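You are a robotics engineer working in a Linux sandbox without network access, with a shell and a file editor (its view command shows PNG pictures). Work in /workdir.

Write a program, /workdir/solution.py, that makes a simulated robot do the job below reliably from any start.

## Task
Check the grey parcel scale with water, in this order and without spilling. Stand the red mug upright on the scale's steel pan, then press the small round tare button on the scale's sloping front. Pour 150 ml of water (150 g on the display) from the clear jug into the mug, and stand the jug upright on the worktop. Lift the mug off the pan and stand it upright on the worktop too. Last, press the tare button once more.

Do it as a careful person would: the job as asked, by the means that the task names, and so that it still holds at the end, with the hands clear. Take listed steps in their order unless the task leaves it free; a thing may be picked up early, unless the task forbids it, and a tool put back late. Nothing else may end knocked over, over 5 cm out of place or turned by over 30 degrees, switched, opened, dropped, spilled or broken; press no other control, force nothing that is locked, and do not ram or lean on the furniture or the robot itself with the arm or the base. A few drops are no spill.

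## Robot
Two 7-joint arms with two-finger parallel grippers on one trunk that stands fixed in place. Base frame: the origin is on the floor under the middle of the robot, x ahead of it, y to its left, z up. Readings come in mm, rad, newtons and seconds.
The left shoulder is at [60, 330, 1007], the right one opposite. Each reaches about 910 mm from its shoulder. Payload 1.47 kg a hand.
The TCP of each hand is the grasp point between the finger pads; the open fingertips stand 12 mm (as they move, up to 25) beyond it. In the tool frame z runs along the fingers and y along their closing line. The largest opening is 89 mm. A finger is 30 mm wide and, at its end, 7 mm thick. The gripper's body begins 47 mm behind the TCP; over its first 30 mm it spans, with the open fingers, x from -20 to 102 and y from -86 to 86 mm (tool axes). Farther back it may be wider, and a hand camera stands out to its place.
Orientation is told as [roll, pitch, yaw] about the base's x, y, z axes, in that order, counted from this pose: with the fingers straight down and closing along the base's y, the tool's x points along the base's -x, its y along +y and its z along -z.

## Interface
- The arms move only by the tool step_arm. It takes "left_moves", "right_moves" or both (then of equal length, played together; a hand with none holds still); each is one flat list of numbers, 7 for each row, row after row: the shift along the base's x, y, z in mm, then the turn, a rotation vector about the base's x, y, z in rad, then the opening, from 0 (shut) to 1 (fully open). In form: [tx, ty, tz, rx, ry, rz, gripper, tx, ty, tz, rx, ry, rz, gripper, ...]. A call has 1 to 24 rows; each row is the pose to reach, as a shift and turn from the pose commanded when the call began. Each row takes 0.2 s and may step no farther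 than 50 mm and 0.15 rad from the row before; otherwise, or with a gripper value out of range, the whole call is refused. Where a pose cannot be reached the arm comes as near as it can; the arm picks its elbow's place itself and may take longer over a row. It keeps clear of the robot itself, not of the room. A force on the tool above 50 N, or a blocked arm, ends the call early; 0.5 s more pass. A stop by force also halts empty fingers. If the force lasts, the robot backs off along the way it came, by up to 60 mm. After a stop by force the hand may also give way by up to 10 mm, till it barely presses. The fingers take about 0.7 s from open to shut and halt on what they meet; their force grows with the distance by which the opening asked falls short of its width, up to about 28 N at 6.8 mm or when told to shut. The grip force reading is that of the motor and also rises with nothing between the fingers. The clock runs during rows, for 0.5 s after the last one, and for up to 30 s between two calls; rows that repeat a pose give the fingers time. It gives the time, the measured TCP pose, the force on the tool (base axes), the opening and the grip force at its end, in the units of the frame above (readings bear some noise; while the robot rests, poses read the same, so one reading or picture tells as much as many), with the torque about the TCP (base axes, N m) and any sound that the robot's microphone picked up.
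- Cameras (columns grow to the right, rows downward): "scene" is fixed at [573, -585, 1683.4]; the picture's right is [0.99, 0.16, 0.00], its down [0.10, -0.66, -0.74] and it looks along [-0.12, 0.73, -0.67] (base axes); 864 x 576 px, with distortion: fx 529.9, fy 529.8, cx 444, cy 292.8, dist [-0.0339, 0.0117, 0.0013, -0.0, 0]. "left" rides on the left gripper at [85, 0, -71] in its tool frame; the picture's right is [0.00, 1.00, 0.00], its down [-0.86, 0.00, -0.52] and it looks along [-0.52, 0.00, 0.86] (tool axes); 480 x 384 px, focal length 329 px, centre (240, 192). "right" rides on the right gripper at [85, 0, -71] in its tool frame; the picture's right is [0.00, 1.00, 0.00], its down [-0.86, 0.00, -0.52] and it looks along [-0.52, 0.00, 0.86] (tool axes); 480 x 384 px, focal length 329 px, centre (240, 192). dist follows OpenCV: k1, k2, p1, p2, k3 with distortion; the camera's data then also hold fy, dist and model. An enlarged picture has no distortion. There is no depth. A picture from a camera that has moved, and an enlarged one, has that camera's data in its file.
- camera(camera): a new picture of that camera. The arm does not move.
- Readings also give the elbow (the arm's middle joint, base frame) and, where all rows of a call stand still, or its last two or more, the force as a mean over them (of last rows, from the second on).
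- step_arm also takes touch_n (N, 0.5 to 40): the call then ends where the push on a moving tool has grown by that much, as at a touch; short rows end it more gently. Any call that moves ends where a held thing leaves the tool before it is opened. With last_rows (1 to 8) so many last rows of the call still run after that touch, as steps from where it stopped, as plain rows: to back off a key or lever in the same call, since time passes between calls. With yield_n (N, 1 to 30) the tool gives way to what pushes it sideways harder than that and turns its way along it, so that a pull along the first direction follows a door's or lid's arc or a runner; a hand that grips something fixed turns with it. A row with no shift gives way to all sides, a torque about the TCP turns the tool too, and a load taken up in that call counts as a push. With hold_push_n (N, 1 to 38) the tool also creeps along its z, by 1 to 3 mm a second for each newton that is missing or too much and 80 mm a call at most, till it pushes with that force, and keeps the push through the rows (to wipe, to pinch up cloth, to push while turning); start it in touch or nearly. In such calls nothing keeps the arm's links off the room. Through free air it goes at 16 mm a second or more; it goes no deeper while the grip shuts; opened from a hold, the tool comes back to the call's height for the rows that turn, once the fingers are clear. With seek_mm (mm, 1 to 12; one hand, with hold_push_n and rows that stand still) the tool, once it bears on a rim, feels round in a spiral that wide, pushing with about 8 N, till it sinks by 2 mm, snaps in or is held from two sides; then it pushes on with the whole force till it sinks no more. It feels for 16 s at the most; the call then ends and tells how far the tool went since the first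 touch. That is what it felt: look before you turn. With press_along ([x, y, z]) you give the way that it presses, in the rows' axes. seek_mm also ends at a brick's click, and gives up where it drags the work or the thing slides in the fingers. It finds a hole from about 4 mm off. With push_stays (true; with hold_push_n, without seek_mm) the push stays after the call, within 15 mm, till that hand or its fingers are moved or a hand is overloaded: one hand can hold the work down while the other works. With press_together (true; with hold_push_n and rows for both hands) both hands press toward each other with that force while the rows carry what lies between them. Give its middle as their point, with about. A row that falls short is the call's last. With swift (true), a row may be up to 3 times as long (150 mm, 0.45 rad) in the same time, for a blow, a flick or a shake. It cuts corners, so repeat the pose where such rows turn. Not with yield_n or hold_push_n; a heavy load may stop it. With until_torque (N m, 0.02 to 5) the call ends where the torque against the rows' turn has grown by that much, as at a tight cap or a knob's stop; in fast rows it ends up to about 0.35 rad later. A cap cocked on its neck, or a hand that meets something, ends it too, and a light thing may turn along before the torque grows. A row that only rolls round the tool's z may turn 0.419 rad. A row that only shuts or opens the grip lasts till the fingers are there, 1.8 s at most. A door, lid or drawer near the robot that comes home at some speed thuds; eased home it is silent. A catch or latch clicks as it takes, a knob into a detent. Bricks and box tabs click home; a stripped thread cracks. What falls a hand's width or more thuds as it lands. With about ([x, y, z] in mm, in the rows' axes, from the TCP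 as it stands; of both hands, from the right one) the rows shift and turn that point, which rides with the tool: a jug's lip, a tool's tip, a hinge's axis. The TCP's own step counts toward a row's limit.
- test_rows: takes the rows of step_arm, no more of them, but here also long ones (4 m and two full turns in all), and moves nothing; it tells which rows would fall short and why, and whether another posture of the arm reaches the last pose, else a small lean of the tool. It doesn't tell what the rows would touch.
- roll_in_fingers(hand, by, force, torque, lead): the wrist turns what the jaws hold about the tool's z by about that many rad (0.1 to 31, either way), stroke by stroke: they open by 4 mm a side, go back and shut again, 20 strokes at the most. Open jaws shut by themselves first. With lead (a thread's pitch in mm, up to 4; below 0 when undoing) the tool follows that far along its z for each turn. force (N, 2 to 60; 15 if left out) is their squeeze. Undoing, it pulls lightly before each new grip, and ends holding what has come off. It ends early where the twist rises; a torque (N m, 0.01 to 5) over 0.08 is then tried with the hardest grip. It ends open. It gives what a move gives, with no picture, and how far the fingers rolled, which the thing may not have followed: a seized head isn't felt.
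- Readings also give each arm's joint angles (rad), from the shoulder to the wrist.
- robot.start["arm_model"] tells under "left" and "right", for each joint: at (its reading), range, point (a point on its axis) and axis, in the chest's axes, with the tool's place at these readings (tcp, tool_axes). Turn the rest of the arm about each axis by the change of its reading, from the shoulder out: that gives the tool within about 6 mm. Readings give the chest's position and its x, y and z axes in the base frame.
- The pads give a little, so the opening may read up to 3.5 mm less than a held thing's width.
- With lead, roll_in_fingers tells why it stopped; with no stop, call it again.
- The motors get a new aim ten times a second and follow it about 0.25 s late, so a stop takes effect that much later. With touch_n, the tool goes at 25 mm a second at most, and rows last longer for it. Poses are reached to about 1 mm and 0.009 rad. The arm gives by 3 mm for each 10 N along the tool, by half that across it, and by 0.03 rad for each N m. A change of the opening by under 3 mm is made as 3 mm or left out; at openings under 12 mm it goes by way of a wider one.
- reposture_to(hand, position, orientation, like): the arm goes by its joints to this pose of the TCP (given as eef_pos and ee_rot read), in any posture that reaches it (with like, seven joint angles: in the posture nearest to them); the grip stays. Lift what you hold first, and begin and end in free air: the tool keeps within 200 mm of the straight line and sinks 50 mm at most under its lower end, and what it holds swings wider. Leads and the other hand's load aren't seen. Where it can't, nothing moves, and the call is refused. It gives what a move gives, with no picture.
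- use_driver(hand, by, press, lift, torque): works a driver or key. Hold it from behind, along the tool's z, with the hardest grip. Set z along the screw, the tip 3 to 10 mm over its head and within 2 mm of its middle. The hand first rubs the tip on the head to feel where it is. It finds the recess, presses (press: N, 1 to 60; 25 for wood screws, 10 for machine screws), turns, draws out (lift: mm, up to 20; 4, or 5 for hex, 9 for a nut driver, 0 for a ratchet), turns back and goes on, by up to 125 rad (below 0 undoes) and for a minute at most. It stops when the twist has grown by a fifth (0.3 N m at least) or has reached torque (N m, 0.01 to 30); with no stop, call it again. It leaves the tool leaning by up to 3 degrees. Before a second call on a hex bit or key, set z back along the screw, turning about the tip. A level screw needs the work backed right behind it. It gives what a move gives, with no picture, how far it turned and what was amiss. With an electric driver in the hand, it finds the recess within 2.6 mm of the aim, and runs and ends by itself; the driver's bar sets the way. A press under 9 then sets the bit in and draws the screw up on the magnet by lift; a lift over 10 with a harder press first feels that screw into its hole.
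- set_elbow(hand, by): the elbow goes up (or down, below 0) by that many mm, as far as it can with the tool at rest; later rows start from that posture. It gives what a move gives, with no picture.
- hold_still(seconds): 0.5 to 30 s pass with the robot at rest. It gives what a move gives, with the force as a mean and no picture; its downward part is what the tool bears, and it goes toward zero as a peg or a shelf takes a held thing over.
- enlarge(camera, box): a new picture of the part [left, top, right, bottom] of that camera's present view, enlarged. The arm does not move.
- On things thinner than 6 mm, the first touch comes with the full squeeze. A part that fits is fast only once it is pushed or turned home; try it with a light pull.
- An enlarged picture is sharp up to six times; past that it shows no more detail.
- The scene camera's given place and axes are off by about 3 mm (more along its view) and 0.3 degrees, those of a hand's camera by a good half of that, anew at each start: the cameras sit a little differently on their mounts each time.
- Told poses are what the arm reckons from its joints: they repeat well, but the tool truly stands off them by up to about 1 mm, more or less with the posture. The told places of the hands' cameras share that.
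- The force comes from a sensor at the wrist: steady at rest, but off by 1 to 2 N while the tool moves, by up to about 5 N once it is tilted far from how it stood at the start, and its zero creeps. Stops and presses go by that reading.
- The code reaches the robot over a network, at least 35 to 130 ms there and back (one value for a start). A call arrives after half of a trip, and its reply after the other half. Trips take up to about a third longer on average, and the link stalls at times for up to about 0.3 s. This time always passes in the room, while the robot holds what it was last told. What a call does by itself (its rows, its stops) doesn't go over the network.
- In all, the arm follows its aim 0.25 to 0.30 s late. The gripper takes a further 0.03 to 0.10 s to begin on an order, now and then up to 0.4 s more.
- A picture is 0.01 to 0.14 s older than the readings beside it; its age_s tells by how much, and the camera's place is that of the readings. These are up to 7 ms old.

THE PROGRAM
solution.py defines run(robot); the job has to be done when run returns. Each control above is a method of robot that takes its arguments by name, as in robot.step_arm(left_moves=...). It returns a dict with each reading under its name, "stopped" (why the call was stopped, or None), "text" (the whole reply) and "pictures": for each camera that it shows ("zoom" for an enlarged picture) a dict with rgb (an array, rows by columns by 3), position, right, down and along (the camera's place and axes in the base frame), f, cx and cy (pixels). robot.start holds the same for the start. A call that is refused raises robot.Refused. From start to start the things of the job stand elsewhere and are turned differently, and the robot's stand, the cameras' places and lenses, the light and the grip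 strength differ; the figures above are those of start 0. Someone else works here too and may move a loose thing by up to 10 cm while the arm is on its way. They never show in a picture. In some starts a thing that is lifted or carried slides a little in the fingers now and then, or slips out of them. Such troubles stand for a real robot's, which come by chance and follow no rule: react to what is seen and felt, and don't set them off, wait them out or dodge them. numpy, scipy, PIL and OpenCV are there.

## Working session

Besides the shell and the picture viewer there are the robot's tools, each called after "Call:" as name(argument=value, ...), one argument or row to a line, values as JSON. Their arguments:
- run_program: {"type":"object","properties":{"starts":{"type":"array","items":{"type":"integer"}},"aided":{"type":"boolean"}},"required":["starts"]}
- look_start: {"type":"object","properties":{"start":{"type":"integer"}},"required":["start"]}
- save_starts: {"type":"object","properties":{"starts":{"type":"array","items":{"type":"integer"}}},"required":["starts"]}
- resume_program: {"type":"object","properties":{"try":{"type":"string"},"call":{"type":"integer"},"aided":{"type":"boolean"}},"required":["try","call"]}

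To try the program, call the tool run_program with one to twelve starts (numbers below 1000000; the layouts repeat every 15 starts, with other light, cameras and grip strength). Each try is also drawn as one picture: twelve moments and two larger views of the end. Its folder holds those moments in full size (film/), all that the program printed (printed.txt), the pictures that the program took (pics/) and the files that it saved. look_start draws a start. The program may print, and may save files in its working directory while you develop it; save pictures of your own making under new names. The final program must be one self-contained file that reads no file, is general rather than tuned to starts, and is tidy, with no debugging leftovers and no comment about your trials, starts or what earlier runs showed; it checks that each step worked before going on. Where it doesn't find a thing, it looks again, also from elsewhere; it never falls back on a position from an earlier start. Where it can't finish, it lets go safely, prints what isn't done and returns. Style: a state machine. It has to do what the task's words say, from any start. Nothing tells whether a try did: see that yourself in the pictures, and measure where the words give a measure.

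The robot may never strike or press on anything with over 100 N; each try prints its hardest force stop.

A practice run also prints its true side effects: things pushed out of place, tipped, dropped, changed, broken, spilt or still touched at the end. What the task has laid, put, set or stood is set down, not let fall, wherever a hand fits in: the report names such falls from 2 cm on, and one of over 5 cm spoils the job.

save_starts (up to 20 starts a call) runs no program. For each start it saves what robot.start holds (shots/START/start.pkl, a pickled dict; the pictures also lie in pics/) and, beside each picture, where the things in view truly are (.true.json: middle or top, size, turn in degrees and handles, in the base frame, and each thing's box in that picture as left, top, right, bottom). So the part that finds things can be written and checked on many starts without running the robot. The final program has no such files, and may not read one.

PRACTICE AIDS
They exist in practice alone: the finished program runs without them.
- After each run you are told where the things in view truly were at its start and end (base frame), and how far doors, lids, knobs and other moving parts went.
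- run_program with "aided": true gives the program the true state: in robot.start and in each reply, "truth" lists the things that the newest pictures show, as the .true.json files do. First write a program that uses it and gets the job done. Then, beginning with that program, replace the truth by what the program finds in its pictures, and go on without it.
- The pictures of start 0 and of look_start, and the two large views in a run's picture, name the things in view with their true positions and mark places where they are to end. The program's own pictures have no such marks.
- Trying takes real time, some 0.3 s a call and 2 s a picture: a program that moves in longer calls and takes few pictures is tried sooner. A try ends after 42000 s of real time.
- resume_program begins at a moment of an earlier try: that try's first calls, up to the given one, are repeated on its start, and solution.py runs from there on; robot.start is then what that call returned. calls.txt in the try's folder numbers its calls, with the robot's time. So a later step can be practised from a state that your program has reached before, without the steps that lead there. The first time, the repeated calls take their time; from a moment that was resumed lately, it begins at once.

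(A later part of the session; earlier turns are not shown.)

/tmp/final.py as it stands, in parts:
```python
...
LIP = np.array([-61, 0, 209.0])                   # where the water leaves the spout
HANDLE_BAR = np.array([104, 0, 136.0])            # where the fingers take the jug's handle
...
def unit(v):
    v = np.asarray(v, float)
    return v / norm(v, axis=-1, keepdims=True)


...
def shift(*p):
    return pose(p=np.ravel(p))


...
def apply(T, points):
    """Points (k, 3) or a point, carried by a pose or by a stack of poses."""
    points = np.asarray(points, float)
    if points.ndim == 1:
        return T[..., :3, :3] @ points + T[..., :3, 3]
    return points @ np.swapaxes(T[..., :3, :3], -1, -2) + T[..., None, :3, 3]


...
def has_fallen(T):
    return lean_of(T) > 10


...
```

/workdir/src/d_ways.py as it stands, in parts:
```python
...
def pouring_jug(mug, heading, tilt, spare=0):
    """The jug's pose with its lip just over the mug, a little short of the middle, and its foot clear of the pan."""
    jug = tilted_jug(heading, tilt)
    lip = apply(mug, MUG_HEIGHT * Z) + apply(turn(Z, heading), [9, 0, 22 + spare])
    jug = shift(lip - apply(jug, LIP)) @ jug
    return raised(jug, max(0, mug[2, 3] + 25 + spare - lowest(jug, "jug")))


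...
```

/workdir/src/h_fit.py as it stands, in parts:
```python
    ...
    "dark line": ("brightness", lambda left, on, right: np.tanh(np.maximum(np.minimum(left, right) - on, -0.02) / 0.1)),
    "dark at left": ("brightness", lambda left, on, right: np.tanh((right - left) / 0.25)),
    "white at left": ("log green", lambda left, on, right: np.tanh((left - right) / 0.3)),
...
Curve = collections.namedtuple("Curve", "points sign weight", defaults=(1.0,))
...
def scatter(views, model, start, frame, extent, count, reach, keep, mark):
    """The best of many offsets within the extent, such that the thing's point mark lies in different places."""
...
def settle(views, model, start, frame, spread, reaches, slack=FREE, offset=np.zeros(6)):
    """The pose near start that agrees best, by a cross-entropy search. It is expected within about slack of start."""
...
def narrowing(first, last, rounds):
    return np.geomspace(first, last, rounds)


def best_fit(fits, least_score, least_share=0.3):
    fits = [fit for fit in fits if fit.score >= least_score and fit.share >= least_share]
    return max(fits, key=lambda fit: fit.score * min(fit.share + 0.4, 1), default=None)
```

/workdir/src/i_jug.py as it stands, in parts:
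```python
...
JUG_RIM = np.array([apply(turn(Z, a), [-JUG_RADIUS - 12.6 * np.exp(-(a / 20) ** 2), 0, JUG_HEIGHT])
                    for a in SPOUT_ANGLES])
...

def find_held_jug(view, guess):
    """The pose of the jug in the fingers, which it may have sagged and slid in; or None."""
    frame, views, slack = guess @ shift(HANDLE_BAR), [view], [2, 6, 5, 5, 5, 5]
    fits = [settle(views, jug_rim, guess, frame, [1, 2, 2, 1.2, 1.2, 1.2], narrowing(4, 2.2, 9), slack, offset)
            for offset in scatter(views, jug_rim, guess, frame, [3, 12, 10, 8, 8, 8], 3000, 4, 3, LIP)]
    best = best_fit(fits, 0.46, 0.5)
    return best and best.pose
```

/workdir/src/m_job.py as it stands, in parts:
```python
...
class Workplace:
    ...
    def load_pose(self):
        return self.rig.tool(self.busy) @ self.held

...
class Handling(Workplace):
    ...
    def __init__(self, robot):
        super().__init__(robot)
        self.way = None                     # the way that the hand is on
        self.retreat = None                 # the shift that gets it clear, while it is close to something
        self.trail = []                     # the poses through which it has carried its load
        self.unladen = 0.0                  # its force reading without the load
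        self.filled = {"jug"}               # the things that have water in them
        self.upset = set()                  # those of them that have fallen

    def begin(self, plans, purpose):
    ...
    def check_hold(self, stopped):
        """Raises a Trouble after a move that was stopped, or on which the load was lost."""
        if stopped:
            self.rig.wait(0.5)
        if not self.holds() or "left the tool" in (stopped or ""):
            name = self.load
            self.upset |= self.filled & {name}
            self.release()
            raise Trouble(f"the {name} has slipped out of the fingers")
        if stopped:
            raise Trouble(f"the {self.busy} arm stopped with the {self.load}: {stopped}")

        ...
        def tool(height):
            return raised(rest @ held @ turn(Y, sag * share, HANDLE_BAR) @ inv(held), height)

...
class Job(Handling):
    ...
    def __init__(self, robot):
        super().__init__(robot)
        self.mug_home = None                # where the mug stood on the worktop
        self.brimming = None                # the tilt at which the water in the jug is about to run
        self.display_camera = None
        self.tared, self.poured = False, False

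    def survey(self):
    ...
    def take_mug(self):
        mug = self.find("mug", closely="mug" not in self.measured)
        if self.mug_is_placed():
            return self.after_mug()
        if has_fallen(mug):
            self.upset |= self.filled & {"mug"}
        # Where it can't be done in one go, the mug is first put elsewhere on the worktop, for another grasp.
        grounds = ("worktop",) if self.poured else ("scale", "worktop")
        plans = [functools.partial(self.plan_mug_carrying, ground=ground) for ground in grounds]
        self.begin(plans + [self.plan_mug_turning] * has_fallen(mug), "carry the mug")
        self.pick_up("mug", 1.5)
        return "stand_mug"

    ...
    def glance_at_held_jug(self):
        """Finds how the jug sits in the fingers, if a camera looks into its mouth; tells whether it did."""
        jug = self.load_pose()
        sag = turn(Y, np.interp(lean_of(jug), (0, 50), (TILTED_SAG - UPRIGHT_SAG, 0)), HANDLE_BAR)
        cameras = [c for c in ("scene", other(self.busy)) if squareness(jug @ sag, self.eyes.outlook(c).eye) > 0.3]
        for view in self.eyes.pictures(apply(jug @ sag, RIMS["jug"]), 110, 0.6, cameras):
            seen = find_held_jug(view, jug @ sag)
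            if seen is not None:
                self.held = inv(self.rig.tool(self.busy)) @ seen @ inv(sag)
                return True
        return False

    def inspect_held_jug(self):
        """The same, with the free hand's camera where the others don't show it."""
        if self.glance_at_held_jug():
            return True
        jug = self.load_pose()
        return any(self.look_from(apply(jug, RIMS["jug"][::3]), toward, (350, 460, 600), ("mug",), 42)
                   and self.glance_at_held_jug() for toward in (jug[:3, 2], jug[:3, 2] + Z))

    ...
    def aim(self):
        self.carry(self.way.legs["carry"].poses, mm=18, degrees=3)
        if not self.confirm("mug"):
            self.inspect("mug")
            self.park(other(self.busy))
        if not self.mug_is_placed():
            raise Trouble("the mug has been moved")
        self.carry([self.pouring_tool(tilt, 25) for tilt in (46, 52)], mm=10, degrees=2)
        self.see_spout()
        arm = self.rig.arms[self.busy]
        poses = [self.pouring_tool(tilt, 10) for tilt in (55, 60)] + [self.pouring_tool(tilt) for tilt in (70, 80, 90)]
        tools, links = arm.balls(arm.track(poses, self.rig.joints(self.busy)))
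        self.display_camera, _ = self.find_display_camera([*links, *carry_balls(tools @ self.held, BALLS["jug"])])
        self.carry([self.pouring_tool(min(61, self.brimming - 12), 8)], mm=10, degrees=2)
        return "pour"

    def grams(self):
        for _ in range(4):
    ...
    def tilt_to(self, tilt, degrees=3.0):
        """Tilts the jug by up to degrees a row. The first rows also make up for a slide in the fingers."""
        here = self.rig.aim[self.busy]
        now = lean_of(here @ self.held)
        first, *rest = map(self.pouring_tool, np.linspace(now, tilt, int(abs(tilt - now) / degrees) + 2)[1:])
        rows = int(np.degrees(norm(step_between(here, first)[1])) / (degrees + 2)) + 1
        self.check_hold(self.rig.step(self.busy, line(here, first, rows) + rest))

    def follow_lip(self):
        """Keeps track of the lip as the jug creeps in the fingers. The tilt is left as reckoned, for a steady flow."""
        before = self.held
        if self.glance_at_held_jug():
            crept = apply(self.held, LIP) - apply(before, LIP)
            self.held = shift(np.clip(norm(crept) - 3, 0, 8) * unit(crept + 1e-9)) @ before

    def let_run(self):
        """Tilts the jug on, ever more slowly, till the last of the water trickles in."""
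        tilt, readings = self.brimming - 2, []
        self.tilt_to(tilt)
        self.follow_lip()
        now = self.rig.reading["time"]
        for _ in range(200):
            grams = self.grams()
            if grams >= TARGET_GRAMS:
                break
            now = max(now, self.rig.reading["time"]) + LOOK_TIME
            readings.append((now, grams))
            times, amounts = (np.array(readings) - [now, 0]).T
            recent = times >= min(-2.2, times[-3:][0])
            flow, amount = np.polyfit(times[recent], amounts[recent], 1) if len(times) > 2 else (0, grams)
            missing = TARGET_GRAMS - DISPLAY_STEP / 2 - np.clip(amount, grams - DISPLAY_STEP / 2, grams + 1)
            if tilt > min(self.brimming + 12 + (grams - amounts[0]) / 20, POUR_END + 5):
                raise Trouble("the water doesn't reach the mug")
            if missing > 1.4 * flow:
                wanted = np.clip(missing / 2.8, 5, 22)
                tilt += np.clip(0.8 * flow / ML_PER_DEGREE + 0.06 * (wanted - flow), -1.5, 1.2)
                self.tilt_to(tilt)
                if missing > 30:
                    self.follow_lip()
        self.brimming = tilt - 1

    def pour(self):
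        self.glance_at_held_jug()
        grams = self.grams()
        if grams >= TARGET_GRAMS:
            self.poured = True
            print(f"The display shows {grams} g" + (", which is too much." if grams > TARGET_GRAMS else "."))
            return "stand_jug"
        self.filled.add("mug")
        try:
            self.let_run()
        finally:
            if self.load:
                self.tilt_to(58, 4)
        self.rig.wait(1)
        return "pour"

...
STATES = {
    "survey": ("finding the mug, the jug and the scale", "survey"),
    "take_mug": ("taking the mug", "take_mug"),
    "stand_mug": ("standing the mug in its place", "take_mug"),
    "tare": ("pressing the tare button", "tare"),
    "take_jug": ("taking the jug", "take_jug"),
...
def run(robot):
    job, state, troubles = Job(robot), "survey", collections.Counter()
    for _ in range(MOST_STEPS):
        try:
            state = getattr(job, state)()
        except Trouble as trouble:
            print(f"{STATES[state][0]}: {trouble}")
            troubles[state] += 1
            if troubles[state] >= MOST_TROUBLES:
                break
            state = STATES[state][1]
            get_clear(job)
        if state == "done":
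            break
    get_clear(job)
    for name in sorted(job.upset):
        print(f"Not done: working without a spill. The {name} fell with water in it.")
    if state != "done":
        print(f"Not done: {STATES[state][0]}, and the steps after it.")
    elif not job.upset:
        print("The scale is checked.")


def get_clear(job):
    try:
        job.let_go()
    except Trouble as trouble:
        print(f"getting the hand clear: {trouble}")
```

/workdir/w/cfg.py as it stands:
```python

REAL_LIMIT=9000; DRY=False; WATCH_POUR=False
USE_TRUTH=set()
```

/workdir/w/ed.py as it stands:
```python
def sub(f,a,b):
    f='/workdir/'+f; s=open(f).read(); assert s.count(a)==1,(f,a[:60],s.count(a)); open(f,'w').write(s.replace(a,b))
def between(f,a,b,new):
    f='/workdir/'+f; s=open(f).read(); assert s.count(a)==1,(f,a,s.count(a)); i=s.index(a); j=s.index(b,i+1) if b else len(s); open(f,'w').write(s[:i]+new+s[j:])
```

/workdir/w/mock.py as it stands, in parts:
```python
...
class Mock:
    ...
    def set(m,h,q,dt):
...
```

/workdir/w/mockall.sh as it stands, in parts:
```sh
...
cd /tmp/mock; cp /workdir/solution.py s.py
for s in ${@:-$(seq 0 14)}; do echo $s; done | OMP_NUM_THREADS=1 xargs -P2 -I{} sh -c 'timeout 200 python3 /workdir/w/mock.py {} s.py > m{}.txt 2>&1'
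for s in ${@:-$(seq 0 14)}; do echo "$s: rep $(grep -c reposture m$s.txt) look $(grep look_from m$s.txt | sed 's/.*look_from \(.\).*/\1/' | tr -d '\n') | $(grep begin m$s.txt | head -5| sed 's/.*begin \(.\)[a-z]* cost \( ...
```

```bash
cd /workdir && cat > /tmp/e.py <<'EOF'
import sys; sys.path.insert(0,'/workdir/w')
from ed import *
sub('src/h_fit.py','''    "dark at left":''','''    "line": ("brightness", lambda left, on, right: np.tanh(
        np.maximum(np.abs(on - (left + right) / 2) - np.abs(left - right) / 2, -0.02) / 0.1)),
    "dark at left":''')
between('src/i_jug.py','def find_held_jug',None,'''def tilted_rim(eye):
    """The rim of a tilted jug is dark or catches the light."""
    return [Curve(JUG_RIM, "line")]


def find_held_jug(view, guess):
    """The pose of the jug in the fingers, which it may have sagged and slid in; or None."""
    frame, views, slack = guess @ shift(HANDLE_BAR), [view], [2, 6, 5, 5, 5, 5]
    offsets = scatter(views, tilted_rim, guess, frame, [3, 12, 10, 8, 8, 8], 3000, 4, 3, LIP)
    fits = [settle(views, tilted_rim, guess, frame, [1, 2, 2, 1.2, 1.2, 1.2], narrowing(4, 2.2, 9), slack, offset)
            for offset in (np.zeros(6), *offsets)]
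    best = best_fit(fits, 0.56, 0.5)
    return best and best.pose
''')
sub('src/d_ways.py','[9, 0, 22 + spare]','[12, 0, 21 + spare]')
f='src/m_job.py'
sub(f,'''        """Finds how the jug sits in the fingers, if a camera looks into its mouth; tells whether it did."""''',
'''        """Finds how the jug sits in the fingers, if a camera looks into its mouth, and returns that view; or None."""''')
sub(f,'''                self.held = inv(self.rig.tool(self.busy)) @ seen @ inv(sag)
                return True
        return False
''','''                self.held = inv(self.rig.tool(self.busy)) @ seen @ inv(sag)
                return view
        return None
''')
sub(f,'''        """The same, with the free hand's camera where the others don't show it."""''','''        """The same, with the free hand's camera where the others don't show it; tells whether it is found."""''')
between(f,'    def follow_lip','    def let_run','''    def follow_lip(self):
        """Keeps track of the lip as the jug creeps sideways in the fingers, by its shift across the line of sight."""
        aside, self.held = (inv(self.seat) @ self.held)[1, 3], self.seat
        jug, view = self.load_pose(), self.glance_at_held_jug()
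        if view:
            sight = unit(apply(inv(jug), view.eye) - LIP)
            across = Y - sight[1] * sight
            crept = (apply(inv(self.seat) @ self.held, LIP) - LIP) @ across / (across @ across + 0.06) - aside
            aside += np.sign(crept) * np.clip(abs(crept) - 2, 0, 8)
        self.held = self.seat @ shift(aside * Y)

''')
sub(f,'''self.brimming - 12), 8)], mm=10, degrees=2)
        return "pour"''','''self.brimming - 12), 8)], mm=10, degrees=2)
        self.glance_at_held_jug()
        self.seat = self.held
        return "pour"''')
sub(f,'''    def pour(self):
        self.glance_at_held_jug()
        grams''','''    def pour(self):
        grams''')
sub(f,'''        tilt, readings = self.brimming - 2, []
        self.tilt_to(tilt)
''','''        tilt, readings = self.brimming - 2, []
        self.follow_lip()
        self.tilt_to(tilt)
''')
sub(f,'''        self.display_camera = None
''','''        self.seat = None                    # the jug's pose in the tool's frame as the pouring begins
        self.display_camera = None
''')
sub(f,'''        self.upset = set()                  # those of them that have fallen
''','''        self.dropped = set()                # those of them that have slipped out of the fingers
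''')
sub(f,'''self.upset |= self.filled & {name}''','''self.dropped |= self.filled & {name}''')
sub(f,'''        if has_fallen(mug):
            self.upset |= self.filled & {"mug"}
''','''        self.spilt |= has_fallen(mug) and "mug" in self.filled
''')
sub(f,'''        self.tared, self.poured = False, False
''','''        self.tared, self.poured, self.spilt = False, False, False
''')
between(f,'    for name in sorted(job.upset):','\n\ndef get_clear','''    if job.spilt:
        print("Not done: working without a spill. The mug fell over with water in it.")
    elif job.dropped:
        print(f"Water may be spilt: the {' and the '.join(sorted(job.dropped))} slipped out with water inside.")
    print("The last step is done." if state == "done" else f"Not done: {STATES[state][0]}, and the steps after it.")
''')
EOF
python3 /tmp/e.py && python3 w/final.py /tmp/final_try.py && w/build.sh w/cfg.py w/shadow.py && timeout 560 w/mockall.sh; cat src/f_view.py | head -30
```

```text
2044 lines; long: [] while: 0
unused local laid_mugs {'arm'}
undefined set()
2173 solution.py
0: rep 1 look lll | l1.7o89p60 l2.6o0p73 l1.4o44p14 l2.7o89p72 l2.8o0p85  | The display shows 150 g.;The last step is done.; 19 s, robot time 202;
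1: rep 3 look rrr | l2.1o89p72 l1.8o0p73 l3.4o44p14 l2.6o89p72 l1.8o0p73  | The display shows 150 g.;The last step is done.; 19 s, robot time 227;
2: rep 5 look rlllNNrl | l3.2o89p72 l3.5o0p73 l3.1o44p14 l2.0o89p45 r3.7o0p57  | The display shows 150 g.;The last step is done.; 21 s, robot time 242;
3: rep 4 look rll | l3.2o89p72 r4.4o0p51 l3.6o44p14 l3.6o89p72 r4.7o0p51  | The display shows 150 g.;The last step is done.; 17 s, robot time 231;
4: rep 1 look rll | l1.4o89p60 l2.2o0p73 l1.3o44p14 l1.7o89p72 l2.4o0p67  | The display shows 150 g.;The last step is done.; 19 s, robot time 202;
5: rep 0 look rll | l1.5o89p45 l3.7o0p51 l1.6o44p14 l1.9o89p45 l4.5o0p51  | The display shows 150 g.;The last step is done.; 12 s, robot time 202;
6: rep 5 look llllrl | l1.5o89p72 l0.6o0p59 l3.2o44p23 l1.7o89p72 l0.9o0p59  | The display shows 150 g.;The last step is done.; 21 s, robot time 230;
7: rep 1 look lll | l1.9o89p72 l3.4o0p69 l1.6o44p14 l1.7o89p84 l3.6o0p85  | The display shows 150 g.;The last step is done.; 19 s, robot time 200;
8: rep 3 look rrr | l2.0o89p72 l0.5o0p59 l3.3o44p32 l1.6o89p60 l0.6o0p59  | The display shows 150 g.;The last step is done.; 21 s, robot time 214;
9: rep 6 look rlllrl | l1.7o89p60 l1.7o0p67 l3.6o44p4 l2.7o89p72 l1.7o0p67  | The display shows 150 g.;The last step is done.; 22 s, robot time 240;
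10: rep 5 look rrr | l1.4o89p60 l0.5o0p59 l3.3o44p32 l1.4o89p60 l0.5o0p59  | The display shows 150 g.;The last step is done.; 20 s, robot time 217;
11: rep 0 look rlllll | l1.4o89p60 l1.6o0p67 r1.7o44p4 l1.4o89p60 l1.6o0p67  | The display shows 150 g.;The last step is done.; 24 s, robot time 226;
12: rep 5 look rllNNNNNNN | l1.7o89p60 l0.4o0p59 l4.0o44p14 l1.8o89p45 l0.4o0p59  | The display shows 150 g.;The last step is done.; 19 s, robot time 214;
13: rep 2 look rll | l3.7o36p60 l3.0o0p73 l1.1o44p14 l3.6o36p60 l2.8o0p85  | The display shows 150 g.;The last step is done.; 57 s, robot time 201;
14: rep 1 look rlllrl | l3.7o36p60 l4.9o0p65 l1.0o44p14 l4.6o36p60 l5.2o0p65  | The display shows 150 g.;The last step is done.; 29 s, robot time 234;
# ---------------------------------------------------------------- pictures

class View:
    """A picture, its camera's place and lens, and the balls of the robot that may stand in its way."""

    def __init__(self, picture, camera=None, blinds=np.zeros((0, 4))):
        self.camera, self.rgb, self.blinds = camera, picture["rgb"], blinds
        self.place = pose(np.column_stack([picture["right"], picture["down"], picture["along"]]), picture["position"])
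        self.focal = np.array([picture["f"], picture.get("fy", picture["f"])])
        self.centre = np.array([picture["cx"], picture["cy"]])
        self.distortion = picture.get("dist")
        self.size = np.array(self.rgb.shape[1::-1])
        self.layers = {}

    @property
    def eye(self):
        return self.place[:3, 3]

    def project(self, points):
        """Pixels of points in the base frame; what lies behind the camera lands far outside the picture."""
        p = (points - self.eye) @ self.place[:3, :3]
        xy = np.where(p[..., 2:] > 20, np.clip(p[..., :2] / np.maximum(p[..., 2:], 20), -2, 2), -2)
        if self.distortion is not None:
            k1, k2, p1, p2, k3 = self.distortion
            r2 = (xy ** 2).sum(-1, keepdims=True)
            xy = xy * (1 + r2 * (k1 + r2 * (k2 + r2 * k3)) + 2 * (xy @ [p2, p1])[..., None]) + r2 * [p2, p1]
        return xy * self.focal + self.centre

    def ray(self, pixel):
        xy = (np.asarray(pixel, float) - self.centre) / self.focal
```

Call:
run_program(
  starts=[317,308,310,312,306,309],
  aided=true,
)

```text
start 317: the program ran to its end; ended at 291 s after 229 calls; force stops 0; side effects: none; picture: runs/035_start317/film.png
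truly, at the start (base frame, mm): mug middle [667.0, -90.0, 957.0], turned -95.0 degrees; parcel scale pan top [750.0, 290.0, 1015.0], turned -45.0 degrees; parcel scale tare button middle [676.0, 132.0, 974.0], slid to -0.0 (shut 0.0, open 2.0); water jug middle [484.0, 95.0, 1015.0], turned -162.0 degrees; short worktop top [750.0, 85.0, 910.0], turned 45.0 degrees
truly, at the end (base frame, mm): mug middle [684.0, -86.0, 957.0], turned -35.0 degrees; parcel scale pan top [750.0, 290.0, 1015.0], turned -45.0 degrees; parcel scale tare button middle [676.0, 132.0, 974.0], slid to -0.0 (shut 0.0, open 2.0); water jug middle [486.0, 90.0, 1015.0], turned -162.0 degrees; short worktop top [750.0, 85.0, 910.0], turned 45.0 degrees
truly, parts that move: parcel scale tare button slides from 0 (shut) to 2 (open) mm: -0 at the start, -0 to 1.7 on the way, -0 at the end
1 display right 150 tilt 83.59  Fz -10.9 M [-127.2  465.6  -30. ] lip [ 8.1  8.3 29.4]
[ 154.8|1077] == pour
[ 154.8|1078]   v72 display right 155 tilt 58.31  Fz -10.9 M [-124.3  -30.9   10. ] lip [12.   7.  42.4]
The display shows 155 g, which is too much.
[ 154.8|1078] == stand_jug
[ 186.2|1133]    release F [-2.   1.2 -0.2] unladen 0.1 z 909.2
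[ 193.5|1144]   v73 find_jug scene None 0.1s
[ 198.8|1150]    look_from left cpu 0
[ 198.8|1151]   v74 find_jug left [510.3  99.  908.2] -161 ERR [ 1.5  1.6 -1.8] 1.0 deg 0.1s
[ 198.8|1152]   v75 find_jug scene None 0.1s
[ 198.8|1152] == take_mug
[ 198.8|1153]   v76 find_mug scene [ 733.2  268.1 1014.1] -93 ERR [-1.2  0.2 -0.6] 3.6 deg 0.2s
[ 211.9|1176]    begin left cost 1.9 open 89 pitch 45 heading 0 q [-0.5  0.2  0.3  1.5  0.7  1.1 -1.3] cpu 9
[ 213.0|1181]   v77 find_mug left [ 734.   268.9 1015.2] -97 ERR [-0.3  1.   0.5] 0.4 deg 2.9s
[ 213.0|1186]   v78 find_jug scene None 0.1s
[ 218.9|1190]   v79 find_mug left [ 735.2  268.2 1013.3] -97 ERR [ 0.9  0.4 -1.4] 0.4 deg 0.2s
[ 222.0|1195]   v80 find_mug scene [ 731.8  269.6 1012.1] -93 ERR [-2.5  1.7 -2.6] 3.6 deg 0.2s
[ 226.7|1203]    pick_up weight 4.6 width 78.4 squeeze 27.7 M [-50. -80.   0.] in hand off by [-0.3 -0.2  2. ] tilt 0 cpu 4
[ 226.7|1203] == stand_mug
[ 249.2|1235]    release F [-1.1  0.   3.1] unladen 0.2 z 904.6
[ 255.7|1242]   v81 find_mug left [670.1 -75.  909.1] -36 ERR [ 1.7  0.1 -0.6] 0.6 deg 0.2s
[ 255.7|1244]   v82 find_mug scene [671.8 -73.9 907.7] -32 ERR [ 3.4  1.2 -2. ] 3.4 deg 0.2s
[ 255.7|1244] == tare
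[ 255.7|1245]    refresh_scale [ 749.1  293.2 1012.5] -44.6 lean 0.9 worktop 910.6 scene_error [ 4.5 -7.3  0. ] ERR [-0.9  3.2 -2.5] 0.4 cpu 0
[ 261.4|1251]    begin left cost 3.9 open 0 pitch 73 heading 0 q [ 0.4  0.5  0.2  1.  -0.4  1.5 -0.3] cpu 0
[ 261.4|1251]   v83 find_button left [677.2 133.3 972.4] ERR [ 1.2  2.3 -3.6] 0.0s
[ 265.3|1260]   stop: stopped in row 13 (left hand): touch
[ 265.3|1260]    heard: click
[ 277.7|1270]    look_from left cpu 0
[ 277.7|1270]   v84 display left 0 
[ 277.7|1270] == clear
[ 282.8|1277]   v85 find_jug scene None 0.1s
[ 286.0|1281]    look_from left cpu 0
[ 286.0|1281]   v86 find_jug left [510.3  98.1 910.1] -160 ERR [1.4 0.6 0.1] 1.5 deg 0.1s
[ 286.0|1282]   v87 find_jug scene None 0.1s
[ 286.0|1285]   v88 find_mug left [672.6 -74.9 907.5] -36 ERR [ 4.2  0.2 -2.2] 0.6 deg 1.4s
[ 286.0|1287]   v89 find_mug scene [667.8 -73.8 906.5] -36 ERR [-0.6  1.3 -3.2] 0.6 deg 0.2s
The last step is done.

start 308: the program ran to its end; ended at 293 s after 246 calls; force stops 0; side effects: none; picture: runs/035_start308/film.png
truly, at the start (base frame, mm): mug middle [590.0, -65.0, 957.0], turned -154.0 degrees; parcel scale pan top [675.0, 293.0, 1015.0], turned -45.0 degrees; parcel scale tare button middle [602.0, 135.0, 974.0], slid to -0.0 (shut 0.0, open 2.0); water jug middle [399.0, -8.0, 1015.0], turned 112.0 degrees; short worktop top [714.0, 49.0, 910.0], turned 45.0 degrees; parcel scale middle [661.0, 279.0, 1120.0], turned -45.0 degrees
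truly, at the end (base frame, mm): mug middle [588.0, -54.0, 957.0], turned 169.0 degrees; parcel scale pan top [675.0, 293.0, 1015.0], turned -45.0 degrees; parcel scale tare button middle [602.0, 135.0, 974.0], slid to -0.0 (shut 0.0, open 2.0); water jug middle [388.0, -20.0, 1015.0], turned 108.0 degrees; short worktop top [714.0, 49.0, 910.0], turned 45.0 degrees
truly, parts that move: parcel scale tare button slides from 0 (shut) to 2 (open) mm: -0 at the start, -0 to 1.4 on the way, -0 at the end
10.6 M [ 28.5 437.4  30. ] lip [14.1 -6.8 22.7]
[ 166.9|1025]   v83 display scene 145 tilt 84.71  Fz -10.6 M [ 28.5 437.4  30. ] lip [14.1 -6.8 22.7]
[ 166.9|1030]   v84 display scene 145 tilt 84.71  Fz -10.6 M [ 28.5 437.4  30. ] lip [14.1 -6.8 22.7]
[ 166.9|1035]   v85 display scene 150 tilt 84.71  Fz -10.6 M [ 28.5 437.4  30. ] lip [14.1 -6.8 22.7]
[ 172.5|1107] == pour
[ 172.5|1108]   v86 display scene 150 tilt 58.06  Fz -10.5 M [  4.8 -42.2  20. ] lip [15.7 -2.9 33.2]
The display shows 150 g.
[ 172.5|1108] == stand_jug
[ 202.1|1160]    release F [-3.7  1.9  5.9] unladen -0.1 z 907.6
[ 208.9|1171]   v87 find_jug scene [393.8 -42.1 907.8] -253 ERR [-1.6  0.7 -2.2] 1.4 deg 0.1s
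[ 208.9|1171] == take_mug
[ 208.9|1172]   v88 find_mug scene [ 647.7  264.6 1012.2] -140 ERR [-2.  -0.4 -2.5] 1.0 deg 0.3s
[ 208.9|1203]   reposture left off by 0.03
[ 223.4|1206]   reposture left off by 0.05
[ 229.3|1211]    begin left cost 1.4 open 89 pitch 60 heading 0 q [ 0.8 -0.2 -0.6  1.8 -0.2  1.   0.1] cpu 12
[ 230.4|1213]   v89 find_mug left [ 648.6  262.1 1012.9] -140 ERR [-1.2 -2.8 -1.8] 1.0 deg 0.1s
[ 230.4|1214]   v90 find_jug scene [393.8 -43.6 909.6] -252 ERR [-1.6 -0.8 -0.4] 0.2 deg 0.1s
[ 233.6|1219]   v91 find_mug left [ 648.6  262.7 1013.2] -140 ERR [-1.2 -2.3 -1.5] 1.0 deg 0.2s
[ 236.8|1223]   v92 find_mug left [ 649.2  263.4 1011.2] -140 ERR [-0.5 -1.6 -3.5] 1.0 deg 0.2s
[ 241.7|1231]    pick_up weight 4.8 width 78.5 squeeze 27.9 M [40. 20. 20.] in hand off by [0.9 1.1 1.5] tilt 0 cpu 1
[ 241.7|1231] == stand_mug
[ 266.3|1274]    release F [ 0.8 -1.2  2.2] unladen -0.0 z 905.1
[ 272.9|1282]   v93 find_mug left [604.1 -59.7 908.8] -192 ERR [-2.6 -2.1 -0.9] 1.0 deg 0.1s
[ 272.9|1283]   v94 find_mug scene [604.5 -58.5 907.9] -192 ERR [-2.1 -0.8 -1.8] 1.0 deg 0.2s
[ 272.9|1283] == tare
[ 272.9|1285]    refresh_scale [ 674.4  291.2 1012.5] -44.7 lean 0.5 worktop 909.1 scene_error [5.5 1.5 0. ] ERR [-0.6 -1.8 -2.5] 0.3 cpu 0
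[ 277.8|1289]    begin left cost 0.4 open 0 pitch 59 heading 0 q [ 1.1  0.2 -0.5  1.6 -0.5  1.3 -0. ] cpu 0
[ 277.8|1291]   v95 find_button left [601.3 133.6 972.5] ERR [-0.7 -1.4 -3.5] 0.0s
[ 281.7|1299]   stop: stopped in row 12 (left hand): touch
[ 281.7|1299]    heard: click
[ 287.1|1303]   v96 display scene 0 
[ 287.1|1303] == clear
[ 292.4|1310]   v97 find_jug scene [393.4 -44.3 909.2] -252 ERR [-2.  -1.5 -0.8] 0.5 deg 0.1s
[ 292.4|1311]   v98 find_mug scene [604.2 -59.4 908. ] -192 ERR [-2.5 -1.8 -1.7] 1.0 deg 0.2s
The last step is done.

start 310: the program ran to its end; ended at 281 s after 238 calls; force stops 0; side effects: none; picture: runs/035_start310/film.png
truly, at the start (base frame, mm): mug middle [602.0, -80.0, 957.0], turned -99.0 degrees; parcel scale pan top [684.0, 285.0, 1015.0], turned -45.0 degrees; parcel scale tare button middle [611.0, 127.0, 974.0], slid to -0.0 (shut 0.0, open 2.0); water jug middle [388.0, 18.0, 1015.0], turned 102.0 degrees; short worktop top [679.0, 85.0, 910.0], turned 45.0 degrees
truly, at the end (base frame, mm): mug middle [604.0, -82.0, 957.0], turned -91.0 degrees; parcel scale pan top [684.0, 285.0, 1015.0], turned -45.0 degrees; parcel scale tare button middle [611.0, 127.0, 974.0], slid to -0.0 (shut 0.0, open 2.0); water jug middle [373.0, 10.0, 1015.0], turned 90.0 degrees; short worktop top [679.0, 85.0, 910.0], turned 45.0 degrees
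truly, parts that move: parcel scale tare button slides from 0 (shut) to 2 (open) mm: -0 at the start, -0 to 1.3 on the way, -0 at the end
ene 145 tilt 83.38  Fz -10.7 M [ 25.  423.6  50. ] lip [11.6 -4.7 22. ]
[ 149.4| 896]   v76 display scene 145 tilt 83.38  Fz -10.7 M [ 25.  423.6  50. ] lip [11.6 -4.7 22. ]
[ 149.4| 901]   v77 display scene 150 tilt 83.38  Fz -10.7 M [ 25.  423.6  50. ] lip [11.6 -4.7 22. ]
[ 154.1| 973] == pour
[ 154.1| 974]   v78 display scene 150 tilt 58.33  Fz -10.6 M [ 19.3 -40.3  40. ] lip [13.8 -3.4 32.1]
The display shows 150 g.
[ 154.1| 974] == stand_jug
[ 182.8|1021]    release F [-2.   0.3  1.1] unladen -0.1 z 917.1
[ 190.4|1033]   v79 find_jug scene None 0.1s
[ 199.0|1045]    look_from right cpu 0
[ 199.0|1046]   v80 find_jug right [372.3 -15.5 910.9] 90 ERR [-0.7 -1.5  0.9] 0.1 deg 0.1s
[ 199.0|1047]   v81 find_jug scene None 0.1s
[ 199.0|1047] == take_mug
[ 199.0|1049]   v82 find_mug scene [ 654.5  253.7 1015.4] -40 ERR [ 1.8 -1.8  0.7] 1.0 deg 0.2s
[ 203.4|1079]   reposture left off by 0.01
[ 217.6|1082]    begin left cost 1.4 open 89 pitch 60 heading 0 q [ 0.2 -0.1 -0.1  1.8 -0.   1.   0. ] cpu 10
[ 218.6|1084]   v83 find_mug left [ 654.3  255.2 1013.2] -40 ERR [ 1.6 -0.3 -1.5] 1.0 deg 0.2s
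[ 218.6|1086]   v84 find_jug scene [373.5 -18.9 911.9] 90 ERR [ 0.5 -4.9  1.9] 0.1 deg 0.1s
[ 222.0|1090]   v85 find_mug left [ 653.8  254.9 1013.2] -40 ERR [ 1.1 -0.5 -1.5] 1.0 deg 0.2s
[ 225.0|1094]   v86 find_mug left [ 653.7  255.6 1014.5] -44 ERR [ 1.   0.2 -0.2] 3.0 deg 0.3s
[ 229.7|1102]    pick_up weight 4.4 width 78.8 squeeze 24.7 M [-10. -30. -10.] in hand off by [-1.6 -0.   1.5] tilt 0 cpu 1
[ 229.7|1102] == stand_mug
[ 253.3|1135]    release F [0.2 1.2 2.8] unladen 0.2 z 904.2
[ 260.2|1142]   v87 find_mug left [604.8 -63.8 912.7] -91 ERR [ 0.4 -0.8  3. ] 0.3 deg 0.2s
[ 260.2|1144]   v88 find_mug scene [605.4 -64.4 910.2] -92 ERR [ 1.1 -1.4  0.5] 1.0 deg 0.2s
[ 260.2|1144] == tare
[ 260.2|1145]    refresh_scale [ 683.1  289.2 1014. ] -44.9 lean 0.7 worktop 910.2 scene_error [ 1.2 -0.1  0. ] ERR [-0.9  4.2 -1. ] 0.1 cpu 0
[ 266.7|1151]    begin left cost 0.4 open 0 pitch 59 heading 0 q [ 0.6  0.2  0.   1.6 -0.6  1.3  1.6] cpu 0
[ 266.7|1152]   v89 find_button left [610.9 127.4 971.8] ERR [ 0.9  1.4 -4.2] 0.0s
[ 270.6|1160]   stop: stopped in row 11 (left hand): touch
[ 270.6|1160]    heard: click
[ 275.7|1164]   v90 display scene 0 
[ 275.7|1164] == clear
[ 281.2|1171]   v91 find_jug scene [371.5 -13.8 911.3] 90 ERR [-1.5  0.2  1.3] 0.1 deg 0.1s
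[ 281.2|1173]   v92 find_mug scene [605.4 -64.5 910.2] -92 ERR [ 1.  -1.5  0.5] 1.0 deg 0.2s
The last step is done.

start 312: the program ran to its end; ended at 285 s after 235 calls; force stops 0; side effects: none; picture: runs/035_start312/film.png
truly, at the start (base frame, mm): mug middle [609.0, -90.0, 957.0], turned 109.0 degrees; parcel scale pan top [730.0, 239.0, 1015.0], turned -45.0 degrees; parcel scale tare button middle [657.0, 81.0, 974.0], slid to -0.0 (shut 0.0, open 2.0); water jug middle [412.0, 97.0, 1015.0], turned -132.0 degrees; short worktop top [714.0, 49.0, 910.0], turned 45.0 degrees; parcel scale middle [716.0, 225.0, 1120.0], turned -45.0 degrees
truly, at the end (base frame, mm): mug middle [607.0, -92.0, 957.0], turned 117.0 degrees; parcel scale pan top [730.0, 239.0, 1015.0], turned -45.0 degrees; parcel scale tare button middle [657.0, 81.0, 974.0], slid to -0.0 (shut 0.0, open 2.0); water jug middle [409.0, 96.0, 1015.0], turned -132.0 degrees; short worktop top [714.0, 49.0, 910.0], turned 45.0 degrees
truly, parts that move: parcel scale tare button slides from 0 (shut) to 2 (open) mm: -0 at the start, -0 to 1 on the way, -0 at the end
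1.2  20. ] lip [14.3 -3.7 22.2]
[ 154.2|1011]   v77 display scene 145 tilt 81.50  Fz -10.5 M [ 81.4 391.2  20. ] lip [14.6 -1.2 21.9]
[ 154.2|1017]   v78 display scene 145 tilt 81.50  Fz -10.5 M [ 81.4 391.2  20. ] lip [14.6 -1.2 21.9]
[ 154.2|1022]   v79 display scene 150 tilt 81.50  Fz -10.5 M [ 81.4 391.2  20. ] lip [14.6 -1.2 21.9]
[ 161.0|1091] == pour
[ 161.0|1092]   v80 display scene 150 tilt 57.99  Fz -10.0 M [105.9 -57.3  80. ] lip [16.1 -0.8 31.1]
The display shows 150 g.
[ 161.0|1092] == stand_jug
[ 190.7|1143]    release F [-1.4 -1.9  1.8] unladen -1.6 z 917.9
[ 198.0|1154]   v81 find_jug scene [430.2 108.8 916.2] -136 ERR [ 5.1 -5.   6.2] 4.3 deg 0.1s
[ 198.0|1154] == take_mug
[ 198.0|1155]   v82 find_mug scene [ 704.4  214.2 1012.6] -239 ERR [ 1.3  5.3 -2.1] 1.3 deg 0.2s
[ 204.9|1190]   reposture left off by 0.05
[ 216.8|1193]   reposture left off by 0.03
[ 221.4|1197]    begin left cost 1.6 open 89 pitch 60 heading 0 q [-0.3  0.1  0.5  1.6 -0.   1.   0. ] cpu 11
[ 222.6|1198]   v83 find_mug left [ 703.4  209.5 1013. ] -236 ERR [ 0.3  0.6 -1.7] 2.0 deg 0.2s
[ 222.6|1200]   v84 find_jug scene [429.4 109.7 915.5] -136 ERR [ 4.4 -4.1  5.5] 4.1 deg 0.1s
[ 225.9|1204]   v85 find_mug left [ 703.1  209.3 1013.1] -236 ERR [ 0.1  0.5 -1.6] 2.0 deg 0.2s
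[ 229.0|1211]   v86 find_mug scene [ 704.5  213.7 1012.7] -236 ERR [ 1.4  4.8 -2. ] 2.0 deg 1.4s
[ 235.1|1220]    pick_up weight 4.4 width 78.3 squeeze 27.8 M [-30.  40. -10.] in hand off by [-0.8 -0.   1.7] tilt 0 cpu 2
[ 235.1|1220] == stand_mug
[ 257.7|1254]    release F [1.8 0.5 3.2] unladen -0.4 z 905.2
[ 264.3|1262]   v87 find_mug left [ 614.4 -108.1  911. ] -244 ERR [-1.2  0.9  1.3] 1.0 deg 0.2s
[ 264.3|1264]   v88 find_mug scene [ 617.6 -113.5  909.9] -244 ERR [ 1.9 -4.6  0.2] 1.0 deg 0.2s
[ 264.3|1264] == tare
[ 264.3|1265]    refresh_scale [ 726.6  241.1 1014.9] -43.5 lean 1.1 worktop 909.2 scene_error [-7.2 -4.   0. ] ERR [-3.4  2.1 -0.1] 1.5 cpu 0
[ 269.3|1270]    begin left cost 0.4 open 0 pitch 59 heading 0 q [ 0.5  0.5  0.3  1.1 -0.7  1.6  1.1] cpu 0
[ 269.3|1271]   v89 find_button left [656.5  80.2 974.7] ERR [ 0.5  0.2 -1.3] 0.0s
[ 273.2|1279]   stop: stopped in row 13 (left hand): touch
[ 273.2|1279]    heard: click
[ 278.9|1284]   v90 display scene 0 
[ 278.9|1284] == clear
[ 284.4|1292]   v91 find_jug scene [423.1 113.4 914.7] -136 ERR [-1.9 -0.4  4.7] 4.2 deg 0.1s
[ 284.4|1293]   v92 find_mug scene [ 614.3 -107.8  910.8] -244 ERR [-1.3  1.1  1.1] 1.0 deg 0.3s
The last step is done.

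start 306: the program ran to its end; ended at 97 s after 41 calls; force stops 0; side effects: red mug tipped; picture: runs/035_start306/film.png
truly, at the start (base frame, mm): mug middle [579.0, 23.0, 957.0], turned 152.0 degrees; parcel scale pan top [718.0, 322.0, 1015.0], turned -45.0 degrees; parcel scale tare button middle [644.0, 164.0, 974.0], slid to -0.0 (shut 0.0, open 2.0); water jug middle [402.0, 116.0, 1015.0], turned 5.0 degrees; short worktop top [714.0, 120.0, 910.0], turned 45.0 degrees
truly, at the end (base frame, mm): mug middle [542.0, 89.0, 941.0], turned -159.0 degrees; parcel scale pan top [718.0, 322.0, 1015.0], turned -45.0 degrees; parcel scale tare button middle [645.0, 164.0, 974.0], slid to -0.0 (shut 0.0, open 2.0); water jug middle [402.0, 116.0, 1015.0], turned 5.0 degrees; short worktop top [714.0, 120.0, 910.0], turned 45.0 degrees
truly, parts that move: parcel scale tare button slides from 0 (shut) to 2 (open) mm: -0 at the start, -0 to -0 on the way, -0 at the end
-1. ] 0.3 deg 0.1s
[  19.5|  28] == take_mug
[  19.5|  30]   v9 find_mug scene [592.2  14.6 907.8] -208 ERR [-3.5  0.5 -1.9] 0.0 deg 0.3s
[  28.5|  42]    begin left cost 1.6 open 89 pitch 72 heading 0 q [ 0.5  0.3 -0.2  1.5  0.3  1.3 -1. ] cpu 3
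[  29.7|  44]   v10 find_mug left [594.7  14.6 910.7] -208 ERR [-1.1  0.6  1. ] 0.0 deg 0.2s
[  29.7|  45]   v11 find_jug scene [377.9 113.2 910.4] 5 ERR [-0.1 -0.8  0.4] 0.2 deg 0.0s
[  33.0|  48]   v12 find_mug left [594.5  14.  911. ] -208 ERR [-1.3 -0.1  1.3] 0.0 deg 0.4s
[  36.4|  52]   v13 find_mug left [594.9  14.8 909.2] -208 ERR [-0.9  0.7 -0.5] 0.0 deg 0.2s
[  41.3|  58]    pick_up weight 2.8 width 78.4 squeeze 27.5 M [-10. -10.   0.] in hand off by [-0.1 -0.2 -1.8] tilt 0 cpu 1
[  41.3|  58] == stand_mug
[  41.3|  60]   stop: stopped in row 4 (left hand): the held thing left the tool; the commanded pose is now the 
[  44.2|  62]    release F [0.1 0.4 0.2] unladen -0.1 z 1007.3
standing the mug in its place: the mug has slipped out of the fingers
[  50.5|  70] == take_mug
[  54.9|  75]    look_from left cpu 0
[  54.9|  78]   v14 find_mug left [573.6  48.8 949.8] -249 LYING ERR [ 13.8 -47.   56.1] 92.8 deg 1.5s
[  54.9|  82]   v15 find_mug scene [570.6  52.8 945.2] -248 LYING ERR [ 10.9 -43.   51.5] 92.6 deg 1.7s
taking the mug: neither arm has a way to carry the mug
[  63.3|  95] == take_mug
[  63.3| 101]   v16 find_mug scene [570.6  49.8 947.1] -248 LYING ERR [ 10.9 -46.   53.4] 92.7 deg 1.6s
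taking the mug: neither arm has a way to carry the mug
[  63.3| 105] == take_mug
[  63.3| 115]   v17 find_mug scene [571.5  49.7 947.6] -248 LYING ERR [ 11.7 -46.1  53.9] 92.7 deg 1.6s
taking the mug: neither arm has a way to carry the mug
[  63.3| 119] == take_mug
[  63.3| 128]   v18 find_mug scene [572.2  49.1 948.4] -248 LYING ERR [ 12.5 -46.7  54.7] 92.7 deg 1.6s
taking the mug: neither arm has a way to carry the mug
[  63.3| 132] == take_mug
[  63.3| 142]   v19 find_mug scene [572.8  49.2 948.9] -248 LYING ERR [ 13.1 -46.6  55.2] 92.7 deg 1.7s
taking the mug: neither arm has a way to carry the mug
[  63.3| 146] == take_mug
[  63.3| 156]   v20 find_mug scene [573.   49.1 949.2] -248 LYING ERR [ 13.2 -46.7  55.5] 92.7 deg 1.6s
taking the mug: neither arm has a way to carry the mug
[  63.3| 161] == take_mug
[  63.3| 170]   v21 find_mug scene [573.2  48.6 949.4] -248 LYING ERR [ 13.4 -47.2  55.7] 92.8 deg 1.6s
taking the mug: neither arm has a way to carry the mug
Not done: taking the mug, and the steps after it.

start 309: the program ran to its end; ended at 303 s after 241 calls; force stops 0; side effects: none; picture: runs/035_start309/film.png
truly, at the start (base frame, mm): mug middle [335.0, -79.0, 957.0], turned -153.0 degrees; parcel scale pan top [685.0, 91.0, 1015.0], turned -90.0 degrees; parcel scale tare button middle [521.0, 31.0, 974.0], slid to -0.0 (shut 0.0, open 2.0); water jug middle [314.0, 101.0, 1015.0], turned 22.0 degrees; short worktop top [540.0, -120.0, 910.0], turned 0.0 degrees; parcel scale middle [665.0, 91.0, 1120.0], turned -90.0 degrees
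truly, at the end (base frame, mm): mug middle [335.0, -68.0, 957.0], turned 167.0 degrees; parcel scale pan top [685.0, 91.0, 1015.0], turned -90.0 degrees; parcel scale tare button middle [521.0, 31.0, 974.0], slid to -0.0 (shut 0.0, open 2.0); water jug middle [315.0, 100.0, 1015.0], turned 26.0 degrees; short worktop top [540.0, -120.0, 910.0], turned 0.0 degrees
truly, parts that move: parcel scale tare button slides from 0 (shut) to 2 (open) mm: -0 at the start, -0 to 1.6 on the way, -0 at the end

[ 175.9| 999]   v76 display right 145 tilt 83.56  Fz -10.0 M [ 42.5 482.    0. ] lip [10.9  1.1 20.3]
[ 175.9|1002]   v77 display right 145 tilt 83.56  Fz -10.0 M [ 42.5 482.    0. ] lip [10.9  1.1 20.3]
[ 175.9|1005]   v78 display right 145 tilt 83.56  Fz -10.0 M [ 42.5 482.    0. ] lip [10.9  1.1 20.3]
[ 177.7|1036]   v79 display right 150 tilt 84.00  Fz -9.7 M [ 74.  479.4  20. ] lip [11.6  0.3 20.4]
[ 181.6|1112] == pour
[ 181.6|1113]   v80 display right 150 tilt 58.07  Fz -10.0 M [21.  23.7 20. ] lip [12.5 -8.5 33. ]
The display shows 150 g.
[ 181.6|1113] == stand_jug
[ 217.3|1176]    release F [ 1.1  2.3 10. ] unladen -0.7 z 906.5
[ 222.9|1184]   v81 find_jug scene [290.4  89.3 907.7] 22 ERR [-3.  -0.1 -2.3] 4.1 deg 0.1s
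[ 222.9|1184] == take_mug
[ 222.9|1186]   v82 find_mug scene [ 650.1   93.1 1013. ] -188 ERR [-0.7 -0.5 -1.7] 1.0 deg 0.2s
[ 240.3|1217]    begin left cost 2.6 open 89 pitch 72 heading 0 q [ 1.   0.3 -0.8  1.2  0.3  1.4 -0.1] cpu 11
[ 241.3|1218]   v83 find_mug left [ 649.5   93.2 1012.4] -188 ERR [-1.4 -0.5 -2.3] 1.0 deg 0.2s
[ 241.3|1220]   v84 find_jug scene [293.3  85.4 910.6] 27 ERR [-0.2 -4.1  0.6] 1.0 deg 0.1s
[ 244.5|1224]   v85 find_mug left [ 649.6   93.1 1013.6] -188 ERR [-1.3 -0.6 -1.1] 1.0 deg 0.3s
[ 247.6|1229]   v86 find_mug scene [ 650.    91.8 1013.9] -188 ERR [-0.9 -1.9 -0.8] 1.0 deg 1.4s
[ 253.6|1238]    pick_up weight 4.4 width 79.2 squeeze 28.1 M [-60.  50. -10.] in hand off by [ 1.4 -0.2  1.7] tilt 0 cpu 2
[ 253.6|1238] == stand_mug
[ 273.4|1266]    release F [0.6 0.2 0. ] unladen 0.4 z 909.5
[ 280.0|1274]   v87 find_mug left [352.  -73.3 910.1] -194 ERR [-1.5 -1.   0.4] 1.1 deg 0.2s
[ 280.0|1275]   v88 find_mug scene [352.6 -75.6 909.1] -194 ERR [-0.9 -3.4 -0.6] 1.1 deg 0.2s
[ 280.0|1275] == tare
[ 280.0|1277]    refresh_scale [ 685.    92.9 1013.5] -90.2 lean 1.1 worktop 909.5 scene_error [7.  0.1 0. ] ERR [ 0.   1.9 -1.5] -0.2 cpu 0
[ 284.4|1281]    begin left cost 1.9 open 0 pitch 73 heading 0 q [ 1.2 -0.1 -0.5  1.9 -0.3  1.1  0.8] cpu 0
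[ 284.4|1281]   v89 find_button left [520.8  30.3 972. ] ERR [-0.2 -0.7 -4. ] 0.0s
[ 288.3|1289]   stop: stopped in row 11 (left hand): touch
[ 288.3|1289]    heard: click
[ 298.3|1298]    look_from left cpu 0
[ 298.3|1298]   v90 display left 0 
[ 298.3|1298] == clear
[ 302.7|1303]   v91 find_jug scene [291.7  89.7 910.5] 26 ERR [-1.7  0.2  0.5] 0.3 deg 0.1s
[ 302.7|1305]   v92 find_mug scene [351.1 -72.3 909.2] -194 ERR [-2.4  0.  -0.5] 1.1 deg 0.2s
The last step is done.
```

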